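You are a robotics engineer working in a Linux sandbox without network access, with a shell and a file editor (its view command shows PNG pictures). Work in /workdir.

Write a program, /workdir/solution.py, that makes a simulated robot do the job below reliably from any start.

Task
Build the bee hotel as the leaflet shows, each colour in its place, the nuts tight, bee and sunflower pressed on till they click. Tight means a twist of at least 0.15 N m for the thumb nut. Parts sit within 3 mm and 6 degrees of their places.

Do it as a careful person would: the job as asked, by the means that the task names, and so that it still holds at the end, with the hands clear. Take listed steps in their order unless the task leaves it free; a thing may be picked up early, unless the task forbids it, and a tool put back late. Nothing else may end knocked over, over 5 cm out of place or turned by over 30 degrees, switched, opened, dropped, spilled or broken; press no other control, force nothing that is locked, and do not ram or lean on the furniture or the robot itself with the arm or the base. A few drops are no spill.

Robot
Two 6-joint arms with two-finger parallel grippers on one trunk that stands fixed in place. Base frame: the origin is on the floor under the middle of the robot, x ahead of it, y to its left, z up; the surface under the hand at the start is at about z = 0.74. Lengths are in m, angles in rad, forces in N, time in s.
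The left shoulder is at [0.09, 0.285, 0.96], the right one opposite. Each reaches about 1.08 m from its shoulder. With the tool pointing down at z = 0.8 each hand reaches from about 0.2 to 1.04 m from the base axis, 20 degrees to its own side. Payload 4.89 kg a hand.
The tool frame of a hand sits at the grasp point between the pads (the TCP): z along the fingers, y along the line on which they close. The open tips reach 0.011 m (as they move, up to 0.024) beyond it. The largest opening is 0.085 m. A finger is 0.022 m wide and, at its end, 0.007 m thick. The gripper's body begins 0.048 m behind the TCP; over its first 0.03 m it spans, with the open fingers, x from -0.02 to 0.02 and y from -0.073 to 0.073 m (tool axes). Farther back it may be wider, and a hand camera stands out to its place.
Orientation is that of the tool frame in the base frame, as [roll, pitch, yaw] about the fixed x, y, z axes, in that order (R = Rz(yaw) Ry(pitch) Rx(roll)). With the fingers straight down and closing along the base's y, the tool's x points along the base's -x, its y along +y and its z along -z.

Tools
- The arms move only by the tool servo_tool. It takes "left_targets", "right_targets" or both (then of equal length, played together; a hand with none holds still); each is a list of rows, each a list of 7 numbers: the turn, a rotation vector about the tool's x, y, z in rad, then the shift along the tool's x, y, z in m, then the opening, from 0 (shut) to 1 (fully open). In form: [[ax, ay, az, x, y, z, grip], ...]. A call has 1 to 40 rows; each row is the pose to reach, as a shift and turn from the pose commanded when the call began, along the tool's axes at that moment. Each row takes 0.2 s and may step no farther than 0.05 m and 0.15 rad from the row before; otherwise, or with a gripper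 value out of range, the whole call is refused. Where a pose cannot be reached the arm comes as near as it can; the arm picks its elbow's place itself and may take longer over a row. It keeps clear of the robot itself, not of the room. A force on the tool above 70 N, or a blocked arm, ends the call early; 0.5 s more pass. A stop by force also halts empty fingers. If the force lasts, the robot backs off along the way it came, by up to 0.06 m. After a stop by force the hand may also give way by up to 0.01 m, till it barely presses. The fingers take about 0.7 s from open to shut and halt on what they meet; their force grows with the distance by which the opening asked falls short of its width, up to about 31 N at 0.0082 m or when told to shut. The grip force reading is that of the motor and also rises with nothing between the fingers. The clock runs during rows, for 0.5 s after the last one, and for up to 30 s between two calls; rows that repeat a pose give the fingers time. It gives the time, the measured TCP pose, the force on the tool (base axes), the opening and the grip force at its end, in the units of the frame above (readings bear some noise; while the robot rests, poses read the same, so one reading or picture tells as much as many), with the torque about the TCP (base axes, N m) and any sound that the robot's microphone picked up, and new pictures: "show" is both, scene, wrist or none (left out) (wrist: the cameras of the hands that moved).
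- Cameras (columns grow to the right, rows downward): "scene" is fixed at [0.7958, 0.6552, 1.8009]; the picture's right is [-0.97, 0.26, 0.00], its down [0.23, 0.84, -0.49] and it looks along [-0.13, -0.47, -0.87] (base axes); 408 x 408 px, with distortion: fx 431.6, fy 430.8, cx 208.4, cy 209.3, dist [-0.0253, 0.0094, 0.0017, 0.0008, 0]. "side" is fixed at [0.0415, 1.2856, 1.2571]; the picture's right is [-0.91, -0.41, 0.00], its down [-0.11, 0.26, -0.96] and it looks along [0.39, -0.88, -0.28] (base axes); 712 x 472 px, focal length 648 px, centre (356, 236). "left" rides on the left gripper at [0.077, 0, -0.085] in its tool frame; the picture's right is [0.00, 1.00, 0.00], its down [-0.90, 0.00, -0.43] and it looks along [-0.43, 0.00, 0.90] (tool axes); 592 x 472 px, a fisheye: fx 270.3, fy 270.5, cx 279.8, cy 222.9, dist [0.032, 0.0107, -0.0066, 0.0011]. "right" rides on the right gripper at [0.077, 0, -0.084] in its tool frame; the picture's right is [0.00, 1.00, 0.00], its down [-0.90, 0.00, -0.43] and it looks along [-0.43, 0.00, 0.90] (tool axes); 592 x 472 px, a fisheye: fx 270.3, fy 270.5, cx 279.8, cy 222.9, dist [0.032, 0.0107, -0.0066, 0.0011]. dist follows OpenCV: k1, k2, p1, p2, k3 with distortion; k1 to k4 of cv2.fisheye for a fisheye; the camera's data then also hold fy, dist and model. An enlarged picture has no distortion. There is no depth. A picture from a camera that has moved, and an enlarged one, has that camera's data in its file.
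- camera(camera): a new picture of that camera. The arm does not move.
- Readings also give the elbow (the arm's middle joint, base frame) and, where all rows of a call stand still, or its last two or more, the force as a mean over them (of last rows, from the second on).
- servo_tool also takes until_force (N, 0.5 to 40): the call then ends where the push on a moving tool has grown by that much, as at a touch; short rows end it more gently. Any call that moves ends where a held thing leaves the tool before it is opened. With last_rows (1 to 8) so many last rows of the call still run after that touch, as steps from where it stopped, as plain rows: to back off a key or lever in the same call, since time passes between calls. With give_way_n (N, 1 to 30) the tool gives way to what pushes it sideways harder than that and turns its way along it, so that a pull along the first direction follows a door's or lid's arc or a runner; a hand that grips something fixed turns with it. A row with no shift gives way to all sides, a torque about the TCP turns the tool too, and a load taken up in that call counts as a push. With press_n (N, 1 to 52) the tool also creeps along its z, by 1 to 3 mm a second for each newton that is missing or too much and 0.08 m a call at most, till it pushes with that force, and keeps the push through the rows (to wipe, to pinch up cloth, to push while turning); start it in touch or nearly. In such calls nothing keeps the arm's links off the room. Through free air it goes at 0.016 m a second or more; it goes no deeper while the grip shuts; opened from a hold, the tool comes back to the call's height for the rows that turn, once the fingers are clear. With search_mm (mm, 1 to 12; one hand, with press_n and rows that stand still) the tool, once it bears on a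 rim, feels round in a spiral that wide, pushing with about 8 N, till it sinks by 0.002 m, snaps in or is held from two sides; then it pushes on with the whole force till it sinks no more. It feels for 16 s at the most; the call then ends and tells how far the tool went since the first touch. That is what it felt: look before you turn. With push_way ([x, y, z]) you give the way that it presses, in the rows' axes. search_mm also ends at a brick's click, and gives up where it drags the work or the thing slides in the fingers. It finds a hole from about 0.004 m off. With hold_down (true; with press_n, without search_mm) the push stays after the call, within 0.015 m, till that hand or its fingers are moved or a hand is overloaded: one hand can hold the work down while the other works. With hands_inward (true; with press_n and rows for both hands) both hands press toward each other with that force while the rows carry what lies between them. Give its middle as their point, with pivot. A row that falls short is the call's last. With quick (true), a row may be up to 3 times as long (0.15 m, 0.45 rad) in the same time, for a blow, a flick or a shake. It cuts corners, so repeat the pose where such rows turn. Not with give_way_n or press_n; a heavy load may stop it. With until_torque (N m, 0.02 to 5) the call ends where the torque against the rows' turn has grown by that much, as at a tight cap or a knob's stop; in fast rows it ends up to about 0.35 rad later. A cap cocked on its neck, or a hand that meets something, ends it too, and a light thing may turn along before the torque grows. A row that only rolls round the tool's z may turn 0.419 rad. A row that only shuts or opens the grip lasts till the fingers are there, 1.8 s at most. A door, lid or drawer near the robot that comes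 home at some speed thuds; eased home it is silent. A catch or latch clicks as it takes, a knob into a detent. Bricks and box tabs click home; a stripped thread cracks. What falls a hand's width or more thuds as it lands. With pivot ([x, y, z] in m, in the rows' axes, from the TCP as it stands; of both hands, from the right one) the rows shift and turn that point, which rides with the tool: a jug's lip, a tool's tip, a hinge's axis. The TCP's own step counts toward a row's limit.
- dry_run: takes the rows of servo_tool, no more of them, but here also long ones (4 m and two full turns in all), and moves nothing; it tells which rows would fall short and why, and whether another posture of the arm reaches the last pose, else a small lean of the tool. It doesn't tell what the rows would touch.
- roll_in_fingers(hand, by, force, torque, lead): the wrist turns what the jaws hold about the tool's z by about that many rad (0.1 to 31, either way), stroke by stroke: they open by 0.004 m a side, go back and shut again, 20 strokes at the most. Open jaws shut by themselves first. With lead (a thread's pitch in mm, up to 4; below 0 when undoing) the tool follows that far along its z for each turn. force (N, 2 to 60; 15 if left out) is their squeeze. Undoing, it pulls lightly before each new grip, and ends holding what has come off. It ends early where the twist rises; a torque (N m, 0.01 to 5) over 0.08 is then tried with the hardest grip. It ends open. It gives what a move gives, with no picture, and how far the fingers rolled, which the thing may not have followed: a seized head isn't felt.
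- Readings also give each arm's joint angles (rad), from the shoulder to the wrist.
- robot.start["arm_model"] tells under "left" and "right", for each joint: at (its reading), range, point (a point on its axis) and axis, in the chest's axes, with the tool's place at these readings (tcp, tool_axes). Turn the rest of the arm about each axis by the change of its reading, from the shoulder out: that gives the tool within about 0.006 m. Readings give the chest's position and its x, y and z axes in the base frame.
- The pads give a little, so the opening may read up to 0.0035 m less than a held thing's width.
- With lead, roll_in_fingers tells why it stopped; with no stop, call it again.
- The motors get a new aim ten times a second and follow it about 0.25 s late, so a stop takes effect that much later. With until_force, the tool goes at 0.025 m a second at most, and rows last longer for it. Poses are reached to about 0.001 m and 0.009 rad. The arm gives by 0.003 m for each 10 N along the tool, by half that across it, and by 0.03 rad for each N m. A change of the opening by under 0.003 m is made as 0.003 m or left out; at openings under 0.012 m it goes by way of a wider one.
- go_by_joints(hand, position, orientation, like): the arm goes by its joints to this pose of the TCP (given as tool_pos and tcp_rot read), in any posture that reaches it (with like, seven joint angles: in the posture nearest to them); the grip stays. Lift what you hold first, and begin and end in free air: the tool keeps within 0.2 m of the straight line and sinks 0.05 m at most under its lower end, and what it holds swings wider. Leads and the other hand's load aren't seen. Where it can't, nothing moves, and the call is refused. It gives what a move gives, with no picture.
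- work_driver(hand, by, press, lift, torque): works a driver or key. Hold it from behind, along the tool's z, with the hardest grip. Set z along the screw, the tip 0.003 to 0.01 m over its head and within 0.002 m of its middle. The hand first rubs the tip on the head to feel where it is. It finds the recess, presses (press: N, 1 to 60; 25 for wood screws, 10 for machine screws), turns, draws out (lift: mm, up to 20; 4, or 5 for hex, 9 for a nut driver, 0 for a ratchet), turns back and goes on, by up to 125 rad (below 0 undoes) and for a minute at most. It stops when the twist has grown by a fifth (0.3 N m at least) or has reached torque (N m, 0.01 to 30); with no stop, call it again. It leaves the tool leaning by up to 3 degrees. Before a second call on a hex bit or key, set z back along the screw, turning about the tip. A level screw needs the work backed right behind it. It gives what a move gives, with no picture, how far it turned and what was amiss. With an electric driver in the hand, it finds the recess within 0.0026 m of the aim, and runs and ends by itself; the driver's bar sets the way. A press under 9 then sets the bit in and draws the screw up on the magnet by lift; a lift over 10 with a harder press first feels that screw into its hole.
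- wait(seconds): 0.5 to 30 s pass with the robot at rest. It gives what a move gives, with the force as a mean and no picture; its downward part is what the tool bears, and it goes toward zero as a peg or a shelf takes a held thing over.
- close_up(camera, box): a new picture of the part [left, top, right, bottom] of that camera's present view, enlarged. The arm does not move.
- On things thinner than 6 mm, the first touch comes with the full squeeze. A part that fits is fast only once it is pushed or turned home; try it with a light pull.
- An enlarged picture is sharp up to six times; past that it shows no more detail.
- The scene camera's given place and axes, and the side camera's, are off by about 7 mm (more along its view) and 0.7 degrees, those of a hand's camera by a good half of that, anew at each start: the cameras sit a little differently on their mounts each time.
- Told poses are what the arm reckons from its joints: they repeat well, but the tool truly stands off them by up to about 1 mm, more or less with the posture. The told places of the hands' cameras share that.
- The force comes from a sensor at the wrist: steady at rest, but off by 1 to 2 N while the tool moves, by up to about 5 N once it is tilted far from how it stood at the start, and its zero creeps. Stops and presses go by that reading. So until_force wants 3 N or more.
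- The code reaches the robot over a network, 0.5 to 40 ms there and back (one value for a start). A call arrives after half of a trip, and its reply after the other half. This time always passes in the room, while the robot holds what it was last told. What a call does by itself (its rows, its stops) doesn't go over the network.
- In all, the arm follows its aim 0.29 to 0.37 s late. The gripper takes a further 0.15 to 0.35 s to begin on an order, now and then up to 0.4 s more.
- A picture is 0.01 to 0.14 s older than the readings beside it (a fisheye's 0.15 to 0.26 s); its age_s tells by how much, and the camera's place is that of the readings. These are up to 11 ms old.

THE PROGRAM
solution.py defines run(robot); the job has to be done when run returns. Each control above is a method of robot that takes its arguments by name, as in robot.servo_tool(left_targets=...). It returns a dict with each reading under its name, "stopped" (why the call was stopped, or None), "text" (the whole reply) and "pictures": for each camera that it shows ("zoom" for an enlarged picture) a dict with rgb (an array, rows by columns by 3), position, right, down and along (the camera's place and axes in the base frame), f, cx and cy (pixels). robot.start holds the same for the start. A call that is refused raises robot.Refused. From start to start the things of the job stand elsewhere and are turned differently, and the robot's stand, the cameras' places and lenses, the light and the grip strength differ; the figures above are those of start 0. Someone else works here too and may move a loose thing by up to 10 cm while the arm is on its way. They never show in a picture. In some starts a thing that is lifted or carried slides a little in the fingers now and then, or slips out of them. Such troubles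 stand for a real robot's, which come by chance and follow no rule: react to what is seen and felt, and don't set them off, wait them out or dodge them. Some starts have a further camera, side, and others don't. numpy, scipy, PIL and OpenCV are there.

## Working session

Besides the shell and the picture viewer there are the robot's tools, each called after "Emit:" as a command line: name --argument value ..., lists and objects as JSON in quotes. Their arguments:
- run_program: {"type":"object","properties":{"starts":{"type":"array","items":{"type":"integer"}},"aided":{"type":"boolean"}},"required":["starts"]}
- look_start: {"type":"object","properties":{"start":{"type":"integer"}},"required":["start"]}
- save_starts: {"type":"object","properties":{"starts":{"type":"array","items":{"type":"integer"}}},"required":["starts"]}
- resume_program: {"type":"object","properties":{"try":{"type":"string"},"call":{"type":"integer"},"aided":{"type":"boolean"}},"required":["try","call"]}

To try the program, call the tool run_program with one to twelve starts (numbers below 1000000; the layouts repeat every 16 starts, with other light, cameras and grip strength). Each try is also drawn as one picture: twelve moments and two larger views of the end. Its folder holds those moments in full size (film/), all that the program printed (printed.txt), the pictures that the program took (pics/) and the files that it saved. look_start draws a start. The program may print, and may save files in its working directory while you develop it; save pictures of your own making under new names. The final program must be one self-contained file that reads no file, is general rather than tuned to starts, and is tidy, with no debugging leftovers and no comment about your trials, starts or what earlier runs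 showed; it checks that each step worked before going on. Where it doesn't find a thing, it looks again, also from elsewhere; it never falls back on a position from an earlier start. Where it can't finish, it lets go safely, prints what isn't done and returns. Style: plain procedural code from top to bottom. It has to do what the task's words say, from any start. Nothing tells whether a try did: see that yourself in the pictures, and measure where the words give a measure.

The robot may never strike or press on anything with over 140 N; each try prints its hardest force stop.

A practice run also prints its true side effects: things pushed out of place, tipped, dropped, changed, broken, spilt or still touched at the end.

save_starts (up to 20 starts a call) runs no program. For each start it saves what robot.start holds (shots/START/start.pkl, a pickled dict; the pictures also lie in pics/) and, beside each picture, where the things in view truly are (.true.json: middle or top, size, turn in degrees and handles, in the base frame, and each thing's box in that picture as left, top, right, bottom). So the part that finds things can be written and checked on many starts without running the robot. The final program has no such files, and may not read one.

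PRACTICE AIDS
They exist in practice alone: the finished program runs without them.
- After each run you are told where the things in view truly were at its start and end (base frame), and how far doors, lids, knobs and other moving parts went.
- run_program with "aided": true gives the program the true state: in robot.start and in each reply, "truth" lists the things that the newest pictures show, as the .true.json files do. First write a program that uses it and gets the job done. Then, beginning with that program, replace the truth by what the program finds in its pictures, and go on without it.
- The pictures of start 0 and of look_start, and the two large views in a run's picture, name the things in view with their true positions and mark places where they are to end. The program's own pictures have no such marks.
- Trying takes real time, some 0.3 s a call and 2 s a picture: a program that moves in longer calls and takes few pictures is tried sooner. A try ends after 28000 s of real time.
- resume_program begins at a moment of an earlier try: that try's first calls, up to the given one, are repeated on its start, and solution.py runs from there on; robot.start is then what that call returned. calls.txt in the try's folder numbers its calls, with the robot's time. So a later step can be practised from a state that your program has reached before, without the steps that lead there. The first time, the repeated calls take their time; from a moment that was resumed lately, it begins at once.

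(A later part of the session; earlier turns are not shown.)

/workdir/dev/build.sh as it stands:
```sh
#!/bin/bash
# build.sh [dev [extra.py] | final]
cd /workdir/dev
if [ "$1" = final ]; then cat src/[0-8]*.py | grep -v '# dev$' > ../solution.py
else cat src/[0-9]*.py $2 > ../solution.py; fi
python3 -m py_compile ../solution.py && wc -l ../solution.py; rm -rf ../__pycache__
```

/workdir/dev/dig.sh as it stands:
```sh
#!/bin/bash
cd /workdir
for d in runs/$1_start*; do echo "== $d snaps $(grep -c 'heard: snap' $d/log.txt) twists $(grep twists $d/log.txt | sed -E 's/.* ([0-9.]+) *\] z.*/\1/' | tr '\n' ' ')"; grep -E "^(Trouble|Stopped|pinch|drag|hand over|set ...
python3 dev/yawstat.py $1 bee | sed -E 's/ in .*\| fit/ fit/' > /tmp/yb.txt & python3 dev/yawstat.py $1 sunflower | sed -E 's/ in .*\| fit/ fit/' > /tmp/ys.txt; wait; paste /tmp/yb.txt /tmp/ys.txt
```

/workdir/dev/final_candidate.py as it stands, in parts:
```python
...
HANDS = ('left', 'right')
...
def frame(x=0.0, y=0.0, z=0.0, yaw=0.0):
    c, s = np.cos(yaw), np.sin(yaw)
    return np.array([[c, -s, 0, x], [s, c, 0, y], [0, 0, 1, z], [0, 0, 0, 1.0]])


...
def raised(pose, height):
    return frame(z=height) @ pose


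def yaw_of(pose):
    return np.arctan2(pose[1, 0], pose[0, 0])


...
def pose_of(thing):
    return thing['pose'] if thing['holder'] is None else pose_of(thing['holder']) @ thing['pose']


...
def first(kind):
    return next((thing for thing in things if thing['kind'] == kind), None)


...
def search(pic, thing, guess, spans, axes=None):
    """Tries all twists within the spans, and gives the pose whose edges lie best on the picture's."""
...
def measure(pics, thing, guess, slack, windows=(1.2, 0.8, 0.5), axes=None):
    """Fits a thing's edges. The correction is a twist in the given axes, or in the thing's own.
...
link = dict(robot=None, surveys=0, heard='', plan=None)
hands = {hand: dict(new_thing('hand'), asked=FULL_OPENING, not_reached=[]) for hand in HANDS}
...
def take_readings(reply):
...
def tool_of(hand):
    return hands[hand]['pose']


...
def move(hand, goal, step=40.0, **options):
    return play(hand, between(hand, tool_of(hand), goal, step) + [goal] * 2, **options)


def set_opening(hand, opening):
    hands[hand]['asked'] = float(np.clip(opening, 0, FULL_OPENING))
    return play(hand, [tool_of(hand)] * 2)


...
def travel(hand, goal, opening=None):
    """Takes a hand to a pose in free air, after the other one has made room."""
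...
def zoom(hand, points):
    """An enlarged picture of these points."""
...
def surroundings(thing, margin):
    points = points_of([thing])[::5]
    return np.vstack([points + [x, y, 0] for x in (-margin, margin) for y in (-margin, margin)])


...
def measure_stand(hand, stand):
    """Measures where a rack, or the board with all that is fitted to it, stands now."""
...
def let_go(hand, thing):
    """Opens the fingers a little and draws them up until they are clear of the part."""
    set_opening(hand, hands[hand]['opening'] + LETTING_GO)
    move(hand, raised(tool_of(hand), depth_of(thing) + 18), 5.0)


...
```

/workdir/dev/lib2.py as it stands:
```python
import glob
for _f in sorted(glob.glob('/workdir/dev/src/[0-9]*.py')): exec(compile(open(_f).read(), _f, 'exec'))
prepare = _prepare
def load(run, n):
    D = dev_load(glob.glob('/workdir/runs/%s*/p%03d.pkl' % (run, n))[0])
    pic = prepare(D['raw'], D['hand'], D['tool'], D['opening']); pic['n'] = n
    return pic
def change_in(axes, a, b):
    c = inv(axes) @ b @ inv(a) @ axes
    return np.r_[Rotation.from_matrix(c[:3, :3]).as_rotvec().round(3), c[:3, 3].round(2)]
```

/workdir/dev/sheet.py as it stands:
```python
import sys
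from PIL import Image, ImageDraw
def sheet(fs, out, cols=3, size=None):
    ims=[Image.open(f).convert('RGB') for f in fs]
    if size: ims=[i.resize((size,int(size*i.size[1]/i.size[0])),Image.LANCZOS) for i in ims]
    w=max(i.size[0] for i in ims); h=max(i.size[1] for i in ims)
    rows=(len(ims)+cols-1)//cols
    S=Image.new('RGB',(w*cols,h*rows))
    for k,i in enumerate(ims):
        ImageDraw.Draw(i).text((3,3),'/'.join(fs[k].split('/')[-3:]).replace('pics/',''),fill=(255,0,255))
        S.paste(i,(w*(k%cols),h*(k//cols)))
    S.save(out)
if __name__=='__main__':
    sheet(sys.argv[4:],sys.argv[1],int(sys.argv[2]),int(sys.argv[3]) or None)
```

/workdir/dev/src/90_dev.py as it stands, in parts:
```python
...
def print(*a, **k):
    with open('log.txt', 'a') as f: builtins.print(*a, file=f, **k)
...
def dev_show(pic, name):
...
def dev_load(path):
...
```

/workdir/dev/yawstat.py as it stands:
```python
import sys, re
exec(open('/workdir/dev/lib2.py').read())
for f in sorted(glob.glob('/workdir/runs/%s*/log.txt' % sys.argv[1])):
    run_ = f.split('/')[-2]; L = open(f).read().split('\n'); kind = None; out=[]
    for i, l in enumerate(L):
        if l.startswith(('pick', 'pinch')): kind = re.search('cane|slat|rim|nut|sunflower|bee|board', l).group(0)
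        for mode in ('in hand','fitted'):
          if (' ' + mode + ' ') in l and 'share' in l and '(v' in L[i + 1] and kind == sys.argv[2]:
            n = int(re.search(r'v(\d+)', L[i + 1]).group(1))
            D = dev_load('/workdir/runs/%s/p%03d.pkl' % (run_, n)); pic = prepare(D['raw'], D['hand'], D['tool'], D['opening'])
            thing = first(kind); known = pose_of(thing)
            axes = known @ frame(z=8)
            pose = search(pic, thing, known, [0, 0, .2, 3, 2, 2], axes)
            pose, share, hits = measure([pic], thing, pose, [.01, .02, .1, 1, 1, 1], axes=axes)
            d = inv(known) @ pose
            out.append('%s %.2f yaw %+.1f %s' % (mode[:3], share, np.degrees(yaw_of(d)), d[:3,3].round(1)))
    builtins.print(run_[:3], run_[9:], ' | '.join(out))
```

Emit:
run_program --starts '[78,79,80,81,82,83,84,85]'

```text
start 78: the program ran to its end; ended at 1308 s after 570 calls; force stops 0; side effects: none; picture: runs/030_start78/film.png
truly, at the start (base frame, m): hexagon back board middle [0.818, -0.165, 0.785], turned -79.0 degrees; brown bamboo cane middle [0.741, 0.26, 0.767], turned -4.0 degrees; beige bamboo cane middle [0.904, 0.213, 0.767], turned 107.0 degrees; green bamboo cane middle [0.569, 0.35, 0.767], turned -20.0 degrees; beige bamboo cane middle [0.645, 0.059, 0.767], turned -99.0 degrees; green bamboo cane middle [0.891, 0.094, 0.767], turned -61.0 degrees; beige bamboo cane middle [0.86, 0.003, 0.767], turned -88.0 degrees; green bamboo cane middle [0.624, -0.057, 0.767], turned -118.0 degrees; yellow wall slat middle [0.72, 0.084, 0.781], turned -90.0 degrees; yellow wall slat middle [0.762, 0.084, 0.781], turned -90.0 degrees; yellow wall slat middle [0.804, 0.084, 0.781], turned -90.0 degrees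; white wall slat middle [0.776, -0.355, 0.781], turned -93.0 degrees; white wall slat middle [0.818, -0.357, 0.781], turned -93.0 degrees; white wall slat middle [0.86, -0.359, 0.781], turned -93.0 degrees; hexagon rim middle [0.782, -0.551, 0.747], turned 44.0 degrees; thumb nut middle [0.852, 0.186, 0.747], turned 91.0 degrees
truly, at the end (base frame, m): hexagon back board middle [0.816, -0.166, 0.785], turned -79.0 degrees; brown bamboo cane middle [0.803, -0.168, 0.783], turned -51.0 degrees; beige bamboo cane middle [0.775, -0.159, 0.783], turned 88.0 degrees; green bamboo cane middle [0.831, -0.178, 0.783], turned 90.0 degrees; beige bamboo cane middle [0.808, -0.198, 0.783], turned -13.0 degrees; green bamboo cane middle [0.781, -0.188, 0.783], turned -52.0 degrees; beige bamboo cane middle [0.825, -0.15, 0.783], turned -32.0 degrees; green bamboo cane middle [0.797, -0.14, 0.783], turned 158.0 degrees; yellow wall slat middle [0.815, -0.233, 0.779], turned 11.0 degrees; yellow wall slat middle [0.853, -0.126, 0.779], turned 131.0 degrees; yellow wall slat middle [0.741, -0.147, 0.779], turned -109.0 degrees; white wall slat middle [0.865, -0.19, 0.779], turned 71.0 degrees; white wall slat middle [0.791, -0.105, 0.779], turned -169.0 degrees; white wall slat middle [0.754, -0.211, 0.779], turned -49.0 degrees; hexagon rim middle [0.803, -0.169, 0.819], turned -79.0 degrees; thumb nut middle [0.763, -0.122, 0.828], turned 0.0 degrees

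start 79: the program ran to its end; ended at 1220 s after 523 calls; force stops 0; side effects: none; picture: runs/030_start79/film.png
truly, at the start (base frame, m): hexagon back board middle [0.662, -0.106, 0.785], turned -85.0 degrees; brown bamboo cane middle [0.945, 0.151, 0.767], turned -70.0 degrees; beige bamboo cane middle [0.774, 0.028, 0.767], turned -83.0 degrees; green bamboo cane middle [0.707, 0.207, 0.767], turned -8.0 degrees; beige bamboo cane middle [0.857, 0.319, 0.767], turned -70.0 degrees; green bamboo cane middle [0.85, 0.04, 0.767], turned -27.0 degrees; beige bamboo cane middle [0.558, 0.313, 0.767], turned 147.0 degrees; green bamboo cane middle [0.874, 0.16, 0.767], turned 27.0 degrees; yellow wall slat middle [0.616, 0.1, 0.781], turned -90.0 degrees; yellow wall slat middle [0.658, 0.1, 0.781], turned -90.0 degrees; yellow wall slat middle [0.7, 0.1, 0.781], turned -90.0 degrees; white wall slat middle [0.699, -0.301, 0.781], turned -90.0 degrees; white wall slat middle [0.741, -0.301, 0.781], turned -90.0 degrees; white wall slat middle [0.783, -0.3, 0.781], turned -90.0 degrees; hexagon rim middle [0.852, -0.472, 0.747], turned 90.0 degrees; thumb nut middle [0.49, 0.072, 0.747], turned 85.0 degrees
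truly, at the end (base frame, m): hexagon back board middle [0.667, -0.106, 0.785], turned -85.0 degrees; brown bamboo cane middle [0.653, -0.107, 0.783], turned -26.0 degrees; beige bamboo cane middle [0.678, -0.09, 0.783], turned 145.0 degrees; green bamboo cane middle [0.68, -0.12, 0.783], turned 152.0 degrees; beige bamboo cane middle [0.627, -0.094, 0.783], turned -96.0 degrees; green bamboo cane middle [0.652, -0.078, 0.783], turned -120.0 degrees; beige bamboo cane middle [0.656, -0.136, 0.783], turned -120.0 degrees; green bamboo cane middle [0.629, -0.124, 0.783], turned 79.0 degrees; yellow wall slat middle [0.659, -0.172, 0.779], turned 4.0 degrees; yellow wall slat middle [0.708, -0.07, 0.779], turned 125.0 degrees; yellow wall slat middle [0.595, -0.079, 0.779], turned -116.0 degrees; white wall slat middle [0.713, -0.135, 0.779], turned 64.0 degrees; white wall slat middle [0.649, -0.042, 0.779], turned -176.0 degrees; white wall slat middle [0.6, -0.144, 0.779], turned -55.0 degrees; hexagon rim middle [0.654, -0.107, 0.819], turned -85.0 degrees; thumb nut middle [0.715, -0.102, 0.828], turned -37.0 degrees

start 80: the program ran to its end; ended at 1369 s after 612 calls; force stops 0; side effects: none; picture: runs/030_start80/film.png
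truly, at the start (base frame, m): hexagon back board middle [0.478, -0.015, 0.785], turned 99.0 degrees; brown bamboo cane middle [0.801, 0.171, 0.767], turned 94.0 degrees; beige bamboo cane middle [0.724, 0.496, 0.767], turned 24.0 degrees; green bamboo cane middle [0.839, 0.285, 0.767], turned -66.0 degrees; beige bamboo cane middle [0.705, 0.413, 0.767], turned 133.0 degrees; green bamboo cane middle [0.452, 0.12, 0.767], turned -70.0 degrees; beige bamboo cane middle [0.739, -0.07, 0.767], turned -67.0 degrees; green bamboo cane middle [0.647, 0.432, 0.767], turned 101.0 degrees; yellow wall slat middle [0.616, 0.15, 0.781], turned -90.0 degrees; yellow wall slat middle [0.658, 0.15, 0.781], turned -90.0 degrees; yellow wall slat middle [0.7, 0.15, 0.781], turned -90.0 degrees; white wall slat middle [0.598, -0.182, 0.781], turned -95.0 degrees; white wall slat middle [0.639, -0.185, 0.781], turned -95.0 degrees; white wall slat middle [0.681, -0.188, 0.781], turned -95.0 degrees; hexagon rim middle [0.889, -0.457, 0.747], turned -28.0 degrees; thumb nut middle [0.806, 0.11, 0.747], turned -76.0 degrees
truly, at the end (base frame, m): hexagon back board middle [0.481, -0.018, 0.785], turned 100.0 degrees; brown bamboo cane middle [0.493, -0.016, 0.783], turned 93.0 degrees; beige bamboo cane middle [0.472, -0.035, 0.783], turned 48.0 degrees; green bamboo cane middle [0.516, 0.003, 0.783], turned 171.0 degrees; beige bamboo cane middle [0.488, 0.013, 0.783], turned 65.0 degrees; green bamboo cane middle [0.467, -0.006, 0.783], turned -53.0 degrees; beige bamboo cane middle [0.521, -0.025, 0.783], turned 81.0 degrees; green bamboo cane middle [0.499, -0.044, 0.783], turned 139.0 degrees; yellow wall slat middle [0.482, 0.048, 0.779], turned -170.0 degrees; yellow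 wall slat middle [0.444, -0.059, 0.779], turned -49.0 degrees; yellow wall slat middle [0.555, -0.038, 0.779], turned 70.0 degrees; white wall slat middle [0.432, 0.007, 0.779], turned -109.0 degrees; white wall slat middle [0.506, -0.08, 0.779], turned 11.0 degrees; white wall slat middle [0.543, 0.027, 0.779], turned 131.0 degrees; hexagon rim middle [0.494, -0.016, 0.819], turned 100.0 degrees; thumb nut middle [0.515, 0.042, 0.828], turned 151.0 degrees

start 81: the program ran to its end; ended at 1276 s after 550 calls; force stops 0; side effects: none; picture: runs/030_start81/film.png
truly, at the start (base frame, m): hexagon back board middle [0.736, -0.084, 0.785], turned -108.0 degrees; brown bamboo cane middle [0.847, 0.102, 0.767], turned -25.0 degrees; beige bamboo cane middle [0.951, 0.268, 0.767], turned 29.0 degrees; green bamboo cane middle [0.807, 0.231, 0.767], turned -48.0 degrees; beige bamboo cane middle [0.724, 0.289, 0.767], turned -85.0 degrees; green bamboo cane middle [0.587, 0.101, 0.767], turned 112.0 degrees; beige bamboo cane middle [0.85, 0.279, 0.767], turned 94.0 degrees; green bamboo cane middle [0.788, 0.373, 0.767], turned 150.0 degrees; yellow wall slat middle [0.682, 0.11, 0.781], turned -90.0 degrees; yellow wall slat middle [0.724, 0.11, 0.781], turned -90.0 degrees; yellow wall slat middle [0.766, 0.11, 0.781], turned -90.0 degrees; white wall slat middle [0.719, -0.324, 0.781], turned -67.0 degrees; white wall slat middle [0.758, -0.308, 0.781], turned -67.0 degrees; white wall slat middle [0.797, -0.292, 0.781], turned -67.0 degrees; hexagon rim middle [0.909, -0.552, 0.747], turned 90.0 degrees; thumb nut middle [0.624, 0.251, 0.747], turned 99.0 degrees
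truly, at the end (base frame, m): hexagon back board middle [0.736, -0.084, 0.785], turned -108.0 degrees; brown bamboo cane middle [0.723, -0.08, 0.783], turned -28.0 degrees; beige bamboo cane middle [0.704, -0.059, 0.783], turned -139.0 degrees; green bamboo cane middle [0.695, -0.086, 0.783], turned -60.0 degrees; beige bamboo cane middle [0.715, -0.107, 0.783], turned -13.0 degrees; green bamboo cane middle [0.743, -0.101, 0.783], turned 177.0 degrees; beige bamboo cane middle [0.753, -0.074, 0.783], turned -120.0 degrees; green bamboo cane middle [0.733, -0.052, 0.783], turned 48.0 degrees; yellow wall slat middle [0.704, -0.142, 0.779], turned -18.0 degrees; yellow wall slat middle [0.788, -0.067, 0.779], turned 102.0 degrees; yellow wall slat middle [0.679, -0.031, 0.779], turned -138.0 degrees; white wall slat middle [0.768, -0.129, 0.779], turned 42.0 degrees; white wall slat middle [0.745, -0.018, 0.779], turned 162.0 degrees; white wall slat middle [0.66, -0.094, 0.779], turned -78.0 degrees; hexagon rim middle [0.724, -0.08, 0.819], turned -108.0 degrees; thumb nut middle [0.782, -0.099, 0.828], turned 98.0 degrees

start 82: the program ran to its end; ended at 1393 s after 610 calls; force stops 0; side effects: none; picture: runs/030_start82/film.png
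truly, at the start (base frame, m): hexagon back board middle [0.627, -0.027, 0.785], turned 100.0 degrees; brown bamboo cane middle [0.758, 0.373, 0.767], turned 111.0 degrees; beige bamboo cane middle [0.856, 0.001, 0.767], turned -165.0 degrees; green bamboo cane middle [0.702, 0.364, 0.767], turned 78.0 degrees; beige bamboo cane middle [0.608, 0.141, 0.767], turned -85.0 degrees; green bamboo cane middle [0.671, 0.315, 0.767], turned -152.0 degrees; beige bamboo cane middle [0.868, 0.301, 0.767], turned 166.0 degrees; green bamboo cane middle [1.02, 0.231, 0.767], turned 73.0 degrees; yellow wall slat middle [0.726, 0.21, 0.781], turned -124.0 degrees; yellow wall slat middle [0.761, 0.186, 0.781], turned -124.0 degrees; yellow wall slat middle [0.795, 0.162, 0.781], turned -124.0 degrees; white wall slat middle [0.802, -0.2, 0.781], turned -88.0 degrees; white wall slat middle [0.844, -0.198, 0.781], turned -88.0 degrees; white wall slat middle [0.886, -0.197, 0.781], turned -88.0 degrees; hexagon rim middle [0.94, -0.418, 0.747], turned -24.0 degrees; thumb nut middle [0.929, 0.237, 0.747], turned 71.0 degrees
truly, at the end (base frame, m): hexagon back board middle [0.629, -0.029, 0.785], turned 99.0 degrees; brown bamboo cane middle [0.641, -0.027, 0.783], turned 47.0 degrees; beige bamboo cane middle [0.619, -0.045, 0.783], turned -35.0 degrees; green bamboo cane middle [0.646, -0.057, 0.783], turned 125.0 degrees; beige bamboo cane middle [0.637, 0.002, 0.783], turned -151.0 degrees; green bamboo cane middle [0.614, -0.017, 0.783], turned 117.0 degrees; beige bamboo cane middle [0.668, -0.037, 0.783], turned 145.0 degrees; green bamboo cane middle [0.664, -0.009, 0.783], turned -53.0 degrees; yellow wall slat middle [0.631, 0.037, 0.779], turned -171.0 degrees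; yellow wall slat middle [0.591, -0.068, 0.779], turned -51.0 degrees; yellow wall slat middle [0.703, -0.05, 0.779], turned 69.0 degrees; white wall slat middle [0.58, -0.004, 0.779], turned -111.0 degrees; white wall slat middle [0.652, -0.092, 0.779], turned 9.0 degrees; white wall slat middle [0.692, 0.014, 0.779], turned 129.0 degrees; hexagon rim middle [0.642, -0.027, 0.819], turned 100.0 degrees; thumb nut middle [0.663, 0.03, 0.828], turned -72.0 degrees

start 83: the program ran to its end; ended at 1209 s after 526 calls; force stops 0; side effects: none; picture: runs/030_start83/film.png
truly, at the start (base frame, m): hexagon back board middle [0.542, -0.041, 0.785], turned 85.0 degrees; brown bamboo cane middle [0.673, 0.319, 0.767], turned -123.0 degrees; beige bamboo cane middle [0.645, 0.392, 0.767], turned -27.0 degrees; green bamboo cane middle [0.923, 0.225, 0.767], turned 161.0 degrees; beige bamboo cane middle [0.591, 0.113, 0.767], turned -25.0 degrees; green bamboo cane middle [0.577, 0.188, 0.767], turned -180.0 degrees; beige bamboo cane middle [0.44, 0.403, 0.767], turned -5.0 degrees; green bamboo cane middle [0.83, 0.374, 0.767], turned -25.0 degrees; yellow wall slat middle [0.667, 0.171, 0.781], turned -94.0 degrees; yellow wall slat middle [0.709, 0.168, 0.781], turned -94.0 degrees; yellow wall slat middle [0.751, 0.165, 0.781], turned -94.0 degrees; white wall slat middle [0.744, -0.135, 0.781], turned -76.0 degrees; white wall slat middle [0.785, -0.125, 0.781], turned -76.0 degrees; white wall slat middle [0.825, -0.114, 0.781], turned -76.0 degrees; hexagon rim middle [0.685, -0.447, 0.747], turned 6.0 degrees; thumb nut middle [0.808, 0.05, 0.747], turned 179.0 degrees
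truly, at the end (base frame, m): hexagon back board middle [0.544, -0.047, 0.785], turned 82.0 degrees; brown bamboo cane middle [0.556, -0.048, 0.783], turned -101.0 degrees; beige bamboo cane middle [0.579, -0.066, 0.783], turned -73.0 degrees; green bamboo cane middle [0.583, -0.038, 0.783], turned 55.0 degrees; beige bamboo cane middle [0.529, -0.06, 0.783], turned -62.0 degrees; green bamboo cane middle [0.534, -0.031, 0.783], turned 155.0 degrees; beige bamboo cane middle [0.561, -0.019, 0.783], turned -118.0 degrees; green bamboo cane middle [0.553, -0.077, 0.783], turned 21.0 degrees; yellow wall slat middle [0.565, 0.017, 0.779], turned 172.0 degrees; yellow wall slat middle [0.496, -0.074, 0.779], turned -67.0 degrees; yellow wall slat middle [0.609, -0.088, 0.779], turned 53.0 degrees; white wall slat middle [0.505, -0.008, 0.779], turned -128.0 degrees; white wall slat middle [0.549, -0.113, 0.779], turned -8.0 degrees; white wall slat middle [0.617, -0.023, 0.779], turned 112.0 degrees; hexagon rim middle [0.557, -0.048, 0.819], turned 82.0 degrees; thumb nut middle [0.58, -0.105, 0.828], turned -140.0 degrees

start 84: the program ran to its end; ended at 1216 s after 522 calls; force stops 0; side effects: none; picture: runs/030_start84/film.png
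truly, at the start (base frame, m): hexagon back board middle [0.727, -0.211, 0.785], turned -97.0 degrees; brown bamboo cane middle [0.971, 0.182, 0.767], turned 155.0 degrees; beige bamboo cane middle [0.95, 0.049, 0.767], turned 178.0 degrees; green bamboo cane middle [0.882, -0.083, 0.767], turned 17.0 degrees; beige bamboo cane middle [0.637, 0.182, 0.767], turned 79.0 degrees; green bamboo cane middle [0.554, 0.016, 0.767], turned 138.0 degrees; beige bamboo cane middle [0.915, 0.097, 0.767], turned -22.0 degrees; green bamboo cane middle [0.824, 0.156, 0.767], turned 4.0 degrees; yellow wall slat middle [0.677, -0.003, 0.781], turned -78.0 degrees; yellow wall slat middle [0.718, 0.007, 0.781], turned -78.0 degrees; yellow wall slat middle [0.759, 0.016, 0.781], turned -78.0 degrees; white wall slat middle [0.621, -0.39, 0.781], turned -105.0 degrees; white wall slat middle [0.662, -0.4, 0.781], turned -105.0 degrees; white wall slat middle [0.702, -0.411, 0.781], turned -105.0 degrees; hexagon rim middle [0.871, -0.652, 0.747], turned -43.0 degrees; thumb nut middle [0.582, 0.139, 0.747], turned -22.0 degrees
truly, at the end (base frame, m): hexagon back board middle [0.726, -0.211, 0.785], turned -98.0 degrees; brown bamboo cane middle [0.713, -0.209, 0.783], turned 133.0 degrees; beige bamboo cane middle [0.69, -0.191, 0.783], turned 157.0 degrees; green bamboo cane middle [0.686, -0.221, 0.783], turned 18.0 degrees; beige bamboo cane middle [0.71, -0.238, 0.783], turned 130.0 degrees; green bamboo cane middle [0.737, -0.227, 0.783], turned -154.0 degrees; beige bamboo cane middle [0.74, -0.198, 0.783], turned 47.0 degrees; green bamboo cane middle [0.717, -0.18, 0.783], turned -59.0 degrees; yellow wall slat middle [0.705, -0.274, 0.779], turned -8.0 degrees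; yellow wall slat middle [0.774, -0.185, 0.779], turned 112.0 degrees; yellow wall slat middle [0.662, -0.169, 0.779], turned -128.0 degrees; white wall slat middle [0.765, -0.25, 0.779], turned 52.0 degrees; white wall slat middle [0.723, -0.144, 0.779], turned 173.0 degrees; white wall slat middle [0.653, -0.235, 0.779], turned -68.0 degrees; hexagon rim middle [0.713, -0.21, 0.819], turned -98.0 degrees; thumb nut middle [0.774, -0.217, 0.828], turned 40.0 degrees

start 85: the program ran to its end; ended at 1176 s after 509 calls; force stops 0; side effects: none; picture: runs/030_start85/film.png
truly, at the start (base frame, m): hexagon back board middle [0.779, -0.143, 0.785], turned -4.0 degrees; brown bamboo cane middle [0.777, 0.418, 0.767], turned 108.0 degrees; beige bamboo cane middle [0.618, 0.204, 0.767], turned -45.0 degrees; green bamboo cane middle [0.607, -0.042, 0.767], turned 104.0 degrees; beige bamboo cane middle [0.542, 0.066, 0.767], turned 50.0 degrees; green bamboo cane middle [0.732, 0.29, 0.767], turned -80.0 degrees; beige bamboo cane middle [0.497, 0.255, 0.767], turned -3.0 degrees; green bamboo cane middle [0.81, 0.166, 0.767], turned 19.0 degrees; yellow wall slat middle [0.621, 0.097, 0.781], turned -114.0 degrees; yellow wall slat middle [0.659, 0.079, 0.781], turned -114.0 degrees; yellow wall slat middle [0.697, 0.062, 0.781], turned -114.0 degrees; white wall slat middle [0.604, -0.358, 0.781], turned -69.0 degrees; white wall slat middle [0.643, -0.343, 0.781], turned -69.0 degrees; white wall slat middle [0.682, -0.327, 0.781], turned -69.0 degrees; hexagon rim middle [0.644, -0.601, 0.747], turned 156.0 degrees; thumb nut middle [0.644, -0.132, 0.747], turned -157.0 degrees
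truly, at the end (base frame, m): hexagon back board middle [0.779, -0.144, 0.785], turned -4.0 degrees; brown bamboo cane middle [0.778, -0.156, 0.783], turned 59.0 degrees; beige bamboo cane middle [0.762, -0.181, 0.783], turned -50.0 degrees; green bamboo cane middle [0.794, -0.133, 0.783], turned -13.0 degrees; beige bamboo cane middle [0.766, -0.13, 0.783], turned 1.0 degrees; green bamboo cane middle [0.749, -0.155, 0.783], turned -75.0 degrees; beige bamboo cane middle [0.807, -0.158, 0.783], turned -51.0 degrees; green bamboo cane middle [0.79, -0.183, 0.783], turned 82.0 degrees; yellow wall slat middle [0.844, -0.161, 0.779], turned 86.0 degrees; yellow wall slat middle [0.75, -0.098, 0.779], turned -154.0 degrees; yellow wall slat middle [0.742, -0.211, 0.779], turned -34.0 degrees; white wall slat middle [0.815, -0.102, 0.779], turned 146.0 degrees; white wall slat middle [0.713, -0.153, 0.779], turned -94.0 degrees; white wall slat middle [0.808, -0.215, 0.779], turned 26.0 degrees; hexagon rim middle [0.779, -0.157, 0.819], turned -4.0 degrees; thumb nut middle [0.723, -0.184, 0.828], turned -157.0 degrees
```

```bash
cd /workdir; dev/dig.sh 030
```

```text
== runs/030_start78 snaps 2 twists 0.29 0.27 0.24 
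Trouble: the nut is not where it was.
  examine nut share 0.99 hits 348 middle [850.1 107.6   6.7] lean 0.00 (x124 call 385)
set down nut [628. -50. 739.]
The bee hotel is built.
== runs/030_start79 snaps 2 twists 0.3 0.23 0.21 
The bee hotel is built.
== runs/030_start80 snaps 2 twists 0.23 0.12 0.23 0.27 
  pushed True 0.14 [-1.5 -1.6 11.2]
Trouble: the nut did not come up.
  examine nut share 0.99 hits 348 middle [682.2 258.2   6.7] lean 0.01 (x131 call 412)
The bee hotel is built.
== runs/030_start81 snaps 2 twists 0.22 0.11 0.29 0.24 
set down nut [553. 200. 739.]
The bee hotel is built.
== runs/030_start82 snaps 2 twists 0.32 0.29 0.28 
Trouble: the right hand was held up on its way: stopped in row 10 (right hand): the held thing left the tool; 
  examine rim share 0.93 hits 1532 middle [ 864.2 -353.8    8. ] lean 0.00 (x112 call 305)
Trouble: the nut is not where it was.
  examine nut share 0.99 hits 345 middle [835.  257.4   6.9] lean 0.01 (x140 call 371)
The bee hotel is built.
== runs/030_start83 snaps 2 twists 0.35 0.29 0.23 
The bee hotel is built.
== runs/030_start84 snaps 2 twists 0.26 0.25 0.23 
set down nut [603. 175. 739.]
The bee hotel is built.
== runs/030_start85 snaps 2 twists 0.29 0.24 0.24 
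The bee hotel is built.
030 78 fit 0.94 yaw +1.1 [ 1.5 -0.3  0.2]	030 78 fit 0.96 yaw -0.3 [-0.3  0.3  0.1]
030 79 fit 0.81 yaw -0.3 [-0.3  0.3  0.2]	030 79 fit 0.97 yaw +0.3 [-0.8 -0.2  0. ]
030 80 fit 0.97 yaw +7.9 [ 2.  -0.9  0.5]	030 80 fit 0.95 yaw -0.5 [-0.1 -0.2  0.1]
030 81 fit 0.91 yaw +0.5 [0.4 0.2 0.1]	030 81 fit 0.97 yaw -0.3 [-0.4 -0.6  0.2]
030 82 fit 0.94 yaw +0.0 [ 0.6  0.2 -0.7]	030 82 fit 0.98 yaw +0.1 [-0.1 -0.4 -0.2]
030 83 fit 0.91 yaw -1.2 [ 1.  -0.1  0.3]	030 83 fit 0.95 yaw -0.2 [-0.7 -0.1  0.2]
030 84 fit 0.91 yaw +0.2 [ 1.2 -0.2  0.6]	030 84 fit 0.97 yaw -0.5 [-0.5 -0.6  0.2]
030 85 fit 0.79 yaw -1.2 [0.2 0.7 0.1]	030 85 fit 0.97 yaw -0.3 [-0.   0.7  0.3]
```

```bash
cd /workdir; grep -A28 "^pick bee" runs/030_start80/log.txt | cut -c1-200; python3 dev/yawstat.py 030_start80 bee; n=$(ls runs/030_start80/v*.jpg | tail -5); python3 dev/sheet.py pics/b80.png 3 440 $n; tail -12 runs/030_start80/calls.txt | cut -c1-260
```

```text
pick bee right 0.0 5.0 True [ 670. -370.]
  shares [0.94 0.94 0.68]  locate bee score 0.98 share 0.94 hits 75 [ 1.04  2.97 -0.08] 9.6
      (v155 call 585)
  shares [0.88 0.86 0.76]  locate bee score 0.90 share 0.88 hits 70 [ 0.1   0.24 -0.01] -0.7
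      (v156 call 587)
  shut 18.8 25.8 [-0.1 -0.4  1.1] [ 0.45 -0.21 -0.03]
  in hand share 0.94 hits 48 [0.54 0.   0.61] [-0.0007 -0.0248  0.0016]
      (v157 call 593)
  hotel share 0.96 hits 343 [-0.03  0.61  1.19] 0.06 [-0.0015  0.0038]
      (v158 call 594)
  lowered False [ 1.06 -0.06  9.91] [-0.9 -0.7  1.1]
    [call 596] stopped: stopped in row 8 (right hand): touch
  lowered True [-0.73 -0.04  3.72] [-0.1 -0.5  2. ]
  in hand share 0.83 hits 43 [-0.05  0.09 -0.47] [-0.0005  0.0274 -0.0007]
  in hand share 0.96 hits 50 [-0.13  0.07 -0.07] [-0.0004 -0.0103  0.002 ]
      (v159 call 598)
  hotel share 0.97 hits 332 [ 0.14 -0.21 -0.35] -0.02 [-0.0008  0.0035]
      (v160 call 599)
  lowered False [ 0.67 -0.24 10.04] [-0.6 -0.3  0.3]
    [call 601] stopped: stopped in row 7 (right hand): touch
  lowered True [-0.69 -0.26  3.94] [-0.6 -0.4  1.5]
  in hand share 0.90 hits 47 [-0.14  0.01 -0.17] [0.     0.0167 0.0009]
      (v161 call 603)
  hotel share 0.97 hits 332 [ 0.02 -0.01 -0.02] -0.02 [-0.001   0.0036]
      (v162 call 604)
  lowered False [0.14 0.47 9.43] [-0.8 -0.8  0.8]
    [call 606] stopped: stopped in row 8 (right hand): touch
  lowered True [-0.37 -0.83  3.23] [-0.5 -1.1  1.5]
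    [call 607] heard: snap
030 80 in  0.80 yaw -0.0 [ 0.6  0.  -0.3] | in  0.96 yaw -0.1 [-0.2 -0.1  0.1] | in  0.90 yaw -0.3 [-0.4  0.1 -0.3] | fit 0.97 yaw +7.9 [ 2.  -0.9  0.5]
601 1348.0 s servo_tool
602 1349.8 s servo_tool
603 1349.8 s close_up
604 1350.8 s close_up
605 1353.8 s servo_tool
606 1356.0 s servo_tool
607 1359.0 s servo_tool
608 1360.9 s servo_tool
609 1363.3 s servo_tool
610 1363.3 s close_up
611 1365.3 s servo_tool
612 1369.1 s servo_tool
```

View /workdir/pics/b80.png

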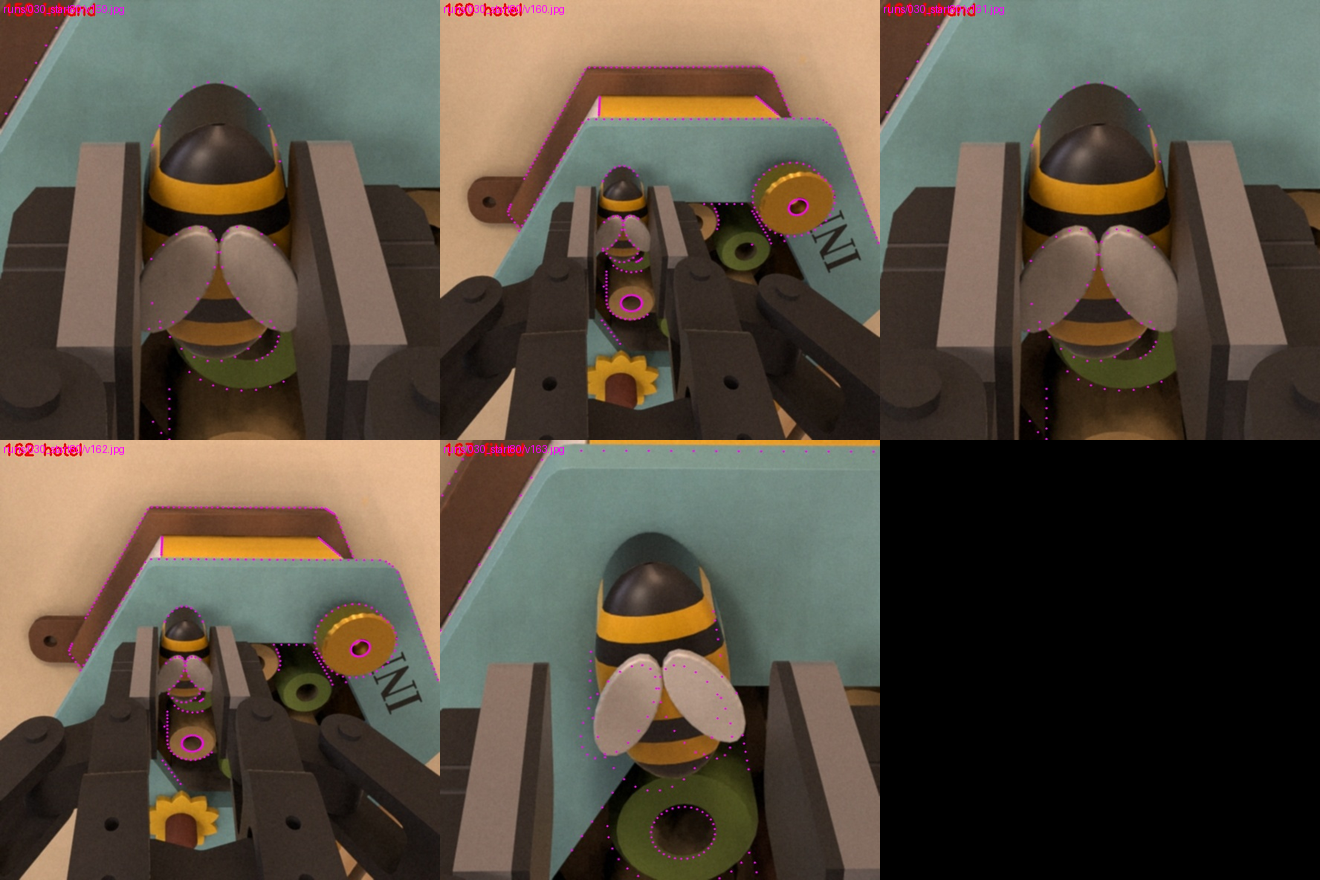

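```bash
cd /workdir; cat dev/src/90_dev.py | cut -c1-220; ls runs/030_start80/state* | tail -4; cat dev/x7.py | head -40; grep -n "'bee'" -A12 dev/src/10_shapes.py | head -50; tail -8 runs/030_start80/log.txt
```

```text
# ---- practice hooks
import pickle, os, time, copy, builtins
def print(*a, **k):
    with open('log.txt', 'a') as f: builtins.print(*a, file=f, **k)
DEV = dict(n=0, calls=0, raw=[])
_call = call
def call(control, **arguments):
    reply = _call(control, **arguments)
    DEV['calls'] += 1; DEV['reply'] = reply
    for line in reply['text'].split('\n'):
        if 'sound' in line.lower() or 'hear' in line.lower(): print('    [call %d] %s' % (DEV['calls'], line))
    if reply.get('stopped'): print('    [call %d] stopped: %s' % (DEV['calls'], reply['stopped'].replace('the force on the tool changed by as much as was asked; the commanded pose now lies on the row\'s line, as far alon
    return reply
_prepare = prepare
def prepare(raw, hand, tool, opening, load=()):
    pic = _prepare(raw, hand, tool, opening, load)
    DEV['n'] += 1; pic['n'] = DEV['n']
    light = {h: {k: v for k, v in s.items() if k != 'lens'} for h, s in hands.items()}
    L = [dict(t, plan=t.get('plan') and dict(t['plan'], thing=None), holder=None, held_by=next((h for h in HANDS if t['holder'] is hands[h]), None), holder_at=next((i for i, o in enumerate(things) if o is t['holder']), N
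    pickle.dump(dict(raw=raw, hand=hand, tool=tool, opening=opening, things=L, hands=light, camera_error=camera_error, table_height=table_height, table_tint=table_tint, call=DEV['calls']), open('p%03d.pkl' % DEV['n'], 'w
    return pic
def dev_show(pic, name):
    im = np.ascontiguousarray(pic['rgb'][..., ::-1].astype(np.uint8))
    for t in things:
        if t['kind'] in ('table', 'leaflet') or t['done']: continue
        if norm(pose_of(t)[:2, 3] - pic['tool'][:2, 3]) > 170: continue
        P, _ = edges_in_view(pic, t, pose_of(t))
        if len(P):
            for u in project(pic, carried(pose_of(t), P)):
                if abs(u).max() < 2000: cv2.circle(im, tuple(int(v) for v in np.round(u * 16)), 14, (255, 0, 255), -1, cv2.LINE_AA, 4)
    cv2.putText(im, '%d %s' % (pic['n'], name), (4, 20), 0, .7, (0, 0, 255), 2)
    cv2.imwrite('v%03d.jpg' % pic['n'], im)
    print('      (v%03d call %d)' % (pic['n'], DEV['calls']))
def dev_save():
    L = [dict(t, plan=t.get('plan') and dict(t['plan'], thing=None), holder=None, held_by=next((h for h in HANDS if t['holder'] is hands[h]), None), holder_at=next((i for i, o in enumerate(things) if o is t['holder']), N
    pickle.dump(dict(things=L, hands={h: {k: v for k, v in s.items()} for h, s in hands.items()}, camera_error=camera_error, table_height=table_height, table_tint=table_tint), open('state%04d.pkl' % DEV['calls'], 'wb'))
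    print('  [state at call %d]' % DEV['calls'])
def dev_load(path):
    D = pickle.load(open(path, 'rb'))
    things[:] = D['things']
    for h in HANDS: hands[h].update(D['hands'][h])
    for t in things:
        t['holder'] = hands[t['held_by']] if t['held_by'] else things[t['holder_at']] if t['holder_at'] is not None else None
    for t in things:
        t.setdefault('moves', 0); t.setdefault('tries', 0); t.setdefault('fallen', False)
        if t.get('plan'): t['plan'].setdefault('width', GRIPS[t['kind']]['width'])
        if t.get('plan'): t['plan']['thing'] = t
    camera_error.update(D['camera_error']); table_height.update(D['table_height']); table_tint.update(D['table_tint'])
    return D
np.set_printoptions(suppress=True, linewidth=200)
def dev_examined(pics, thing, spot, pose, share, hits):
    pickle.dump(dict(ns=[p['n'] for p in pics], spot=spot, at=next(i for i, t in enumerate(things) if t is thing)), open('ex%03d.pkl' % pics[-1]['n'], 'wb')) if pics else None
    if pose is None: return print('  examine: nothing')
    thing['pose'] = pose
    print('  examine', name_of(thing), 'share %.2f hits %d' % (share, hits), 'middle', (middle_of(thing) - [0, 0, table_height['left']]).round(1), 'lean %.2f' % lean_of(pose), 'up in part', pose[2, :3].round(2), '(x%03d 
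    ims = []
    for pic in pics:
        im = np.ascontiguousarray(pic['rgb'][..., ::-1].astype(np.uint8))
        for u in project(pic, carried(pose, next(edges_in_view(pic, thing, pose)))):
            if abs(u).max() < 2000: cv2.circle(im, tuple(int(v) for v in np.round(u * 16)), 18, (255, 0, 255), -1, cv2.LINE_AA, 4)
        ims.append(cv2.resize(im, (400, 400), interpolation=cv2.INTER_AREA))
    cv2.imwrite('x%03d.jpg' % pics[-1]['n'], np.hstack(ims))
    thing['pose'] = np.eye(4)
runs/030_start80/state0371.pkl
runs/030_start80/state0495.pkl
runs/030_start80/state0566.pkl
runs/030_start80/state0583.pkl
# practice only: open the fingers on the way, to stand in for a slip
DROP = dict(rng=None, p={}, done=set(), step=None, most=99)
_travel = travel
def travel(hand, goal, opening=None):
    load = load_of(hands[hand])
    if load and 'direct' in load[0]['plan'] and DROP['step'] not in DROP['done'] and len(DROP['done']) < DROP['most'] and DROP['rng'].random() < DROP['p'].get(load[0]['kind'], 0):
        DROP['done'].add(DROP['step'])
        if norm(tool_of(other_hand(hand))[:3, 3] - rest_pose(other_hand(hand))[:3, 3]) > 30: park(other_hand(hand))
        way = way_to(hand, goal); n = int(DROP['rng'].integers(min(2, len(way) - 1), len(way))); rows = []; wide = load[0]['plan']['width'] + 5
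        for i, pose in enumerate((way + [way[-1]] * 4)[:min(n + 4, 39)]):
            c = inv(tool_of(hand)) @ pose; turn = Rotation.from_matrix(c[:3, :3]).as_rotvec()
            if norm(turn) > 2.7: break
            rows.append([*map(float, turn), *map(float, c[:3, 3] / 1000), 0.0 if i < n else wide / 85])
        hands[hand]['asked'] = wide
        call('servo_tool', **{hand + '_targets': rows}); set_opening(hand, wide)
        raise Trouble('DROPPED %s at row %d of %d, %s' % (name_of(load[0]), n, len(way), tool_of(hand)[:3, 3].round()))
    return _travel(hand, goal, opening)
_fit = fit
def fit(kind, colour, place):
    DROP['step'] = tuple(place[:3, 3].round())
    return _fit(kind, colour, place)
_begin = begin
def begin(robot):
    _begin(robot)
    DROP['rng'] = np.random.default_rng(int(robot.start['pictures']['left']['rgb'].sum()))
def persist(action, *arguments):
    trouble, look_again, surveys = None, False, 0
    for _ in range(10):
        try:
            if trouble:
                look_again |= free_hands()
            if look_again:
                surveys += 1
                if surveys > DROP.get('surveys', 2): break
                find_parts(survey_pictures())
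            trouble, look_again = None, False
            dev_save()
            if action(*arguments):
                return
        except Trouble as new_trouble:
160:    'bee': dict(
161-        bodies=[body(oval(16, 8.4, corners=16), 0, 10.5),
162-                body(oval(14, 7, corners=8), 10.5, 14.3, oval(8, 4, corners=8))],
163-        walls=[(oval(16, 8.4), 0, 10.5)],
164-        lines=[at_height(wing, 14.9) for wing in WINGS] + [at_height(oval(2.3, corners=12), 0)],
165-        paint=[('white', 0.2, oval(4.5, 1.5, (-1, 4.8 * side), -0.48 * side), 15) for side in (1, -1)]
166-        + [('black', 0.2, oval(1, 3, (13, 0)), 11), ('black', 0.1, oval(0.5, 2, (-14, 0)), 10),
167-           ('yellow', 0.15, oval(0.5, 4, (8.7, 0)), 13), ('yellow', 0.15, oval(0.5, 4, (-10, 0)), 12),
168-           ('table', 0.6, oval(23, 17), 8), ('table', -0.6, oval(12, 5), 11),
169-           ('yellow', -0.4, oval(1, 3, (13, 0)), 11)]),
170-    'board': dict(
171-        bodies=[body(hexagon(82), 0, 16), body(hexagon(47), 16, 46), body(oblong(-13, 13, 85, 120), 0, 5)]
172-        + [body(oval(3, at=p, corners=8), 16, 90) for p in STUDS],
      (v162 call 604)
  lowered False [0.14 0.47 9.43] [-0.8 -0.8  0.8]
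    [call 606] stopped: stopped in row 8 (right hand): touch
  lowered True [-0.37 -0.83  3.23] [-0.5 -1.1  1.5]
    [call 607] heard: snap
  fitted share 0.73 hits 45 [-0.36 -1.27 -3.98] [0.73 0.73]
      (v163 call 610)
The bee hotel is built.
```

```bash
cd /workdir; cat > dev/x9.py <<'EOF'
# practice only: can the bee be turned on its peg?
def turn_seen(hand, thing):
    pic = zoom(hand, surroundings(thing, 8)); known = pose_of(thing)
    pose = search(pic, thing, known, [0, 0, 0.35, 3, 3, 2])
    pose, share, hits = measure([pic], thing, pose, [.01, .02, .1, 1, 1, 1])
    d = inv(known) @ pose
    print('  seen share %.2f yaw %.1f' % (share, np.degrees(yaw_of(d))), d[:3, 3].round(1))
    dev_show(pic, 'turn')
    return yaw_of(d)
def run(robot):
    link['robot'] = robot
    dev_load('/workdir/runs/030_start80/state0583.pkl'); lens = {h: hands[h]['lens'] for h in HANDS}
    dev_load('/workdir/runs/030_start80/p163.pkl')
    take_readings(robot.start)
    hand, bee, board = 'right', first('bee'), first('board')
    plan = bee['plan']
    travel(hand, raised(pose_of(bee) @ plan['grasp'], 32), 30)
    measure_stand(hand, board)
    a = turn_seen(hand, bee)
    at = lambda angle, dx=0: pose_of(bee) @ frame(yaw=angle) @ frame(x=dx) @ plan['grasp']
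    move(hand, at(a), 4.0, until_force=6)
    r = set_opening(hand, 0); print('shut', hands[hand]['opening'], r[hand + '_torque'], hands[hand]['force'])
    turn_seen(hand, bee)
    for k in range(1, 7):
        r = move(hand, at(a - 0.05 * k), 4.0, until_torque=0.12)
        print('turn', k, r[hand + '_torque'], hands[hand]['force'], hands[hand]['opening'], np.degrees(yaw_of(inv(at(0)) @ tool_of(hand))).round(1))
        turn_seen(hand, bee)
        if r['stopped']: break
    let_go(hand, bee)
    measure_stand(hand, board)
    turn_seen(hand, bee)
EOF
dev/build.sh dev x9.py
```

```text
1975 ../solution.py
```

Emit:
resume_program --try "030_start80" --call 610

```text
start 80: the program ran to its end; ended at 1380 s after 12 calls; force stops 0; side effects: none; picture: runs/031_start80/film.png
truly, at the start (base frame, m): hexagon back board middle [0.478, -0.015, 0.785], turned 99.0 degrees; brown bamboo cane middle [0.801, 0.171, 0.767], turned 94.0 degrees; beige bamboo cane middle [0.724, 0.496, 0.767], turned 24.0 degrees; green bamboo cane middle [0.839, 0.285, 0.767], turned -66.0 degrees; beige bamboo cane middle [0.705, 0.413, 0.767], turned 133.0 degrees; green bamboo cane middle [0.452, 0.12, 0.767], turned -70.0 degrees; beige bamboo cane middle [0.739, -0.07, 0.767], turned -67.0 degrees; green bamboo cane middle [0.647, 0.432, 0.767], turned 101.0 degrees; yellow wall slat middle [0.616, 0.15, 0.781], turned -90.0 degrees; yellow wall slat middle [0.658, 0.15, 0.781], turned -90.0 degrees; yellow wall slat middle [0.7, 0.15, 0.781], turned -90.0 degrees; white wall slat middle [0.598, -0.182, 0.781], turned -95.0 degrees; white wall slat middle [0.639, -0.185, 0.781], turned -95.0 degrees; white wall slat middle [0.681, -0.188, 0.781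], turned -95.0 degrees; hexagon rim middle [0.889, -0.457, 0.747], turned -28.0 degrees; thumb nut middle [0.806, 0.11, 0.747], turned -76.0 degrees
truly, at the end (base frame, m): hexagon back board middle [0.48, -0.019, 0.785], turned 101.0 degrees; brown bamboo cane middle [0.492, -0.016, 0.783], turned 93.0 degrees; beige bamboo cane middle [0.471, -0.036, 0.783], turned 49.0 degrees; green bamboo cane middle [0.515, 0.003, 0.783], turned 171.0 degrees; beige bamboo cane middle [0.487, 0.013, 0.783], turned 65.0 degrees; green bamboo cane middle [0.466, -0.007, 0.783], turned -53.0 degrees; beige bamboo cane middle [0.52, -0.025, 0.783], turned 81.0 degrees; green bamboo cane middle [0.499, -0.045, 0.783], turned 139.0 degrees; yellow wall slat middle [0.481, 0.048, 0.779], turned -169.0 degrees; yellow wall slat middle [0.444, -0.059, 0.779], turned -49.0 degrees; yellow wall slat middle [0.555, -0.037, 0.779], turned 71.0 degrees; white wall slat middle [0.431, 0.006, 0.779], turned -109.0 degrees; white wall slat middle [0.506, -0.08, 0.779], turned 11.0 degrees; white wall slat middle [0.542, 0.027, 0.779], turned 131.0 degrees; hexagon rim middle [0.494, -0.016, 0.819], turned 101.0 degrees; thumb nut middle [0.513, 0.042, 0.828], turned 151.0 degrees
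```

```bash
cd /workdir; cat runs/031_start80/log.txt | cut -c1-200
```

```text
  hotel share 0.94 hits 493 [-0.15  0.27 -0.51] 0.11 [0.0007 0.0014]
      (v001 call 2)
  seen share 0.94 yaw 8.1 [ 1.5 -0.9  0.8]
      (v002 call 3)
shut 18.8 [0.02, -0.07, 0.02] [1.2 0.4 1.8]
  seen share 0.92 yaw 8.1 [ 1.  -0.1  0.1]
      (v003 call 6)
    [call 7] stopped: stopped in row 3 (right hand): twist at
turn 1 [0.04, -0.08, -0.17] [ 0.2 -0.4  1.3] 18.8 -6.4
  seen share 0.95 yaw 8.6 [ 0.5  0.  -0.5]
      (v004 call 8)
  hotel share 0.94 hits 470 [-0.7  -0.19 -0.14] 0.3 [0.0015 0.0011]
      (v005 call 11)
  seen share 0.94 yaw 8.1 [ 1.5 -0.9  0.9]
      (v006 call 12)
```

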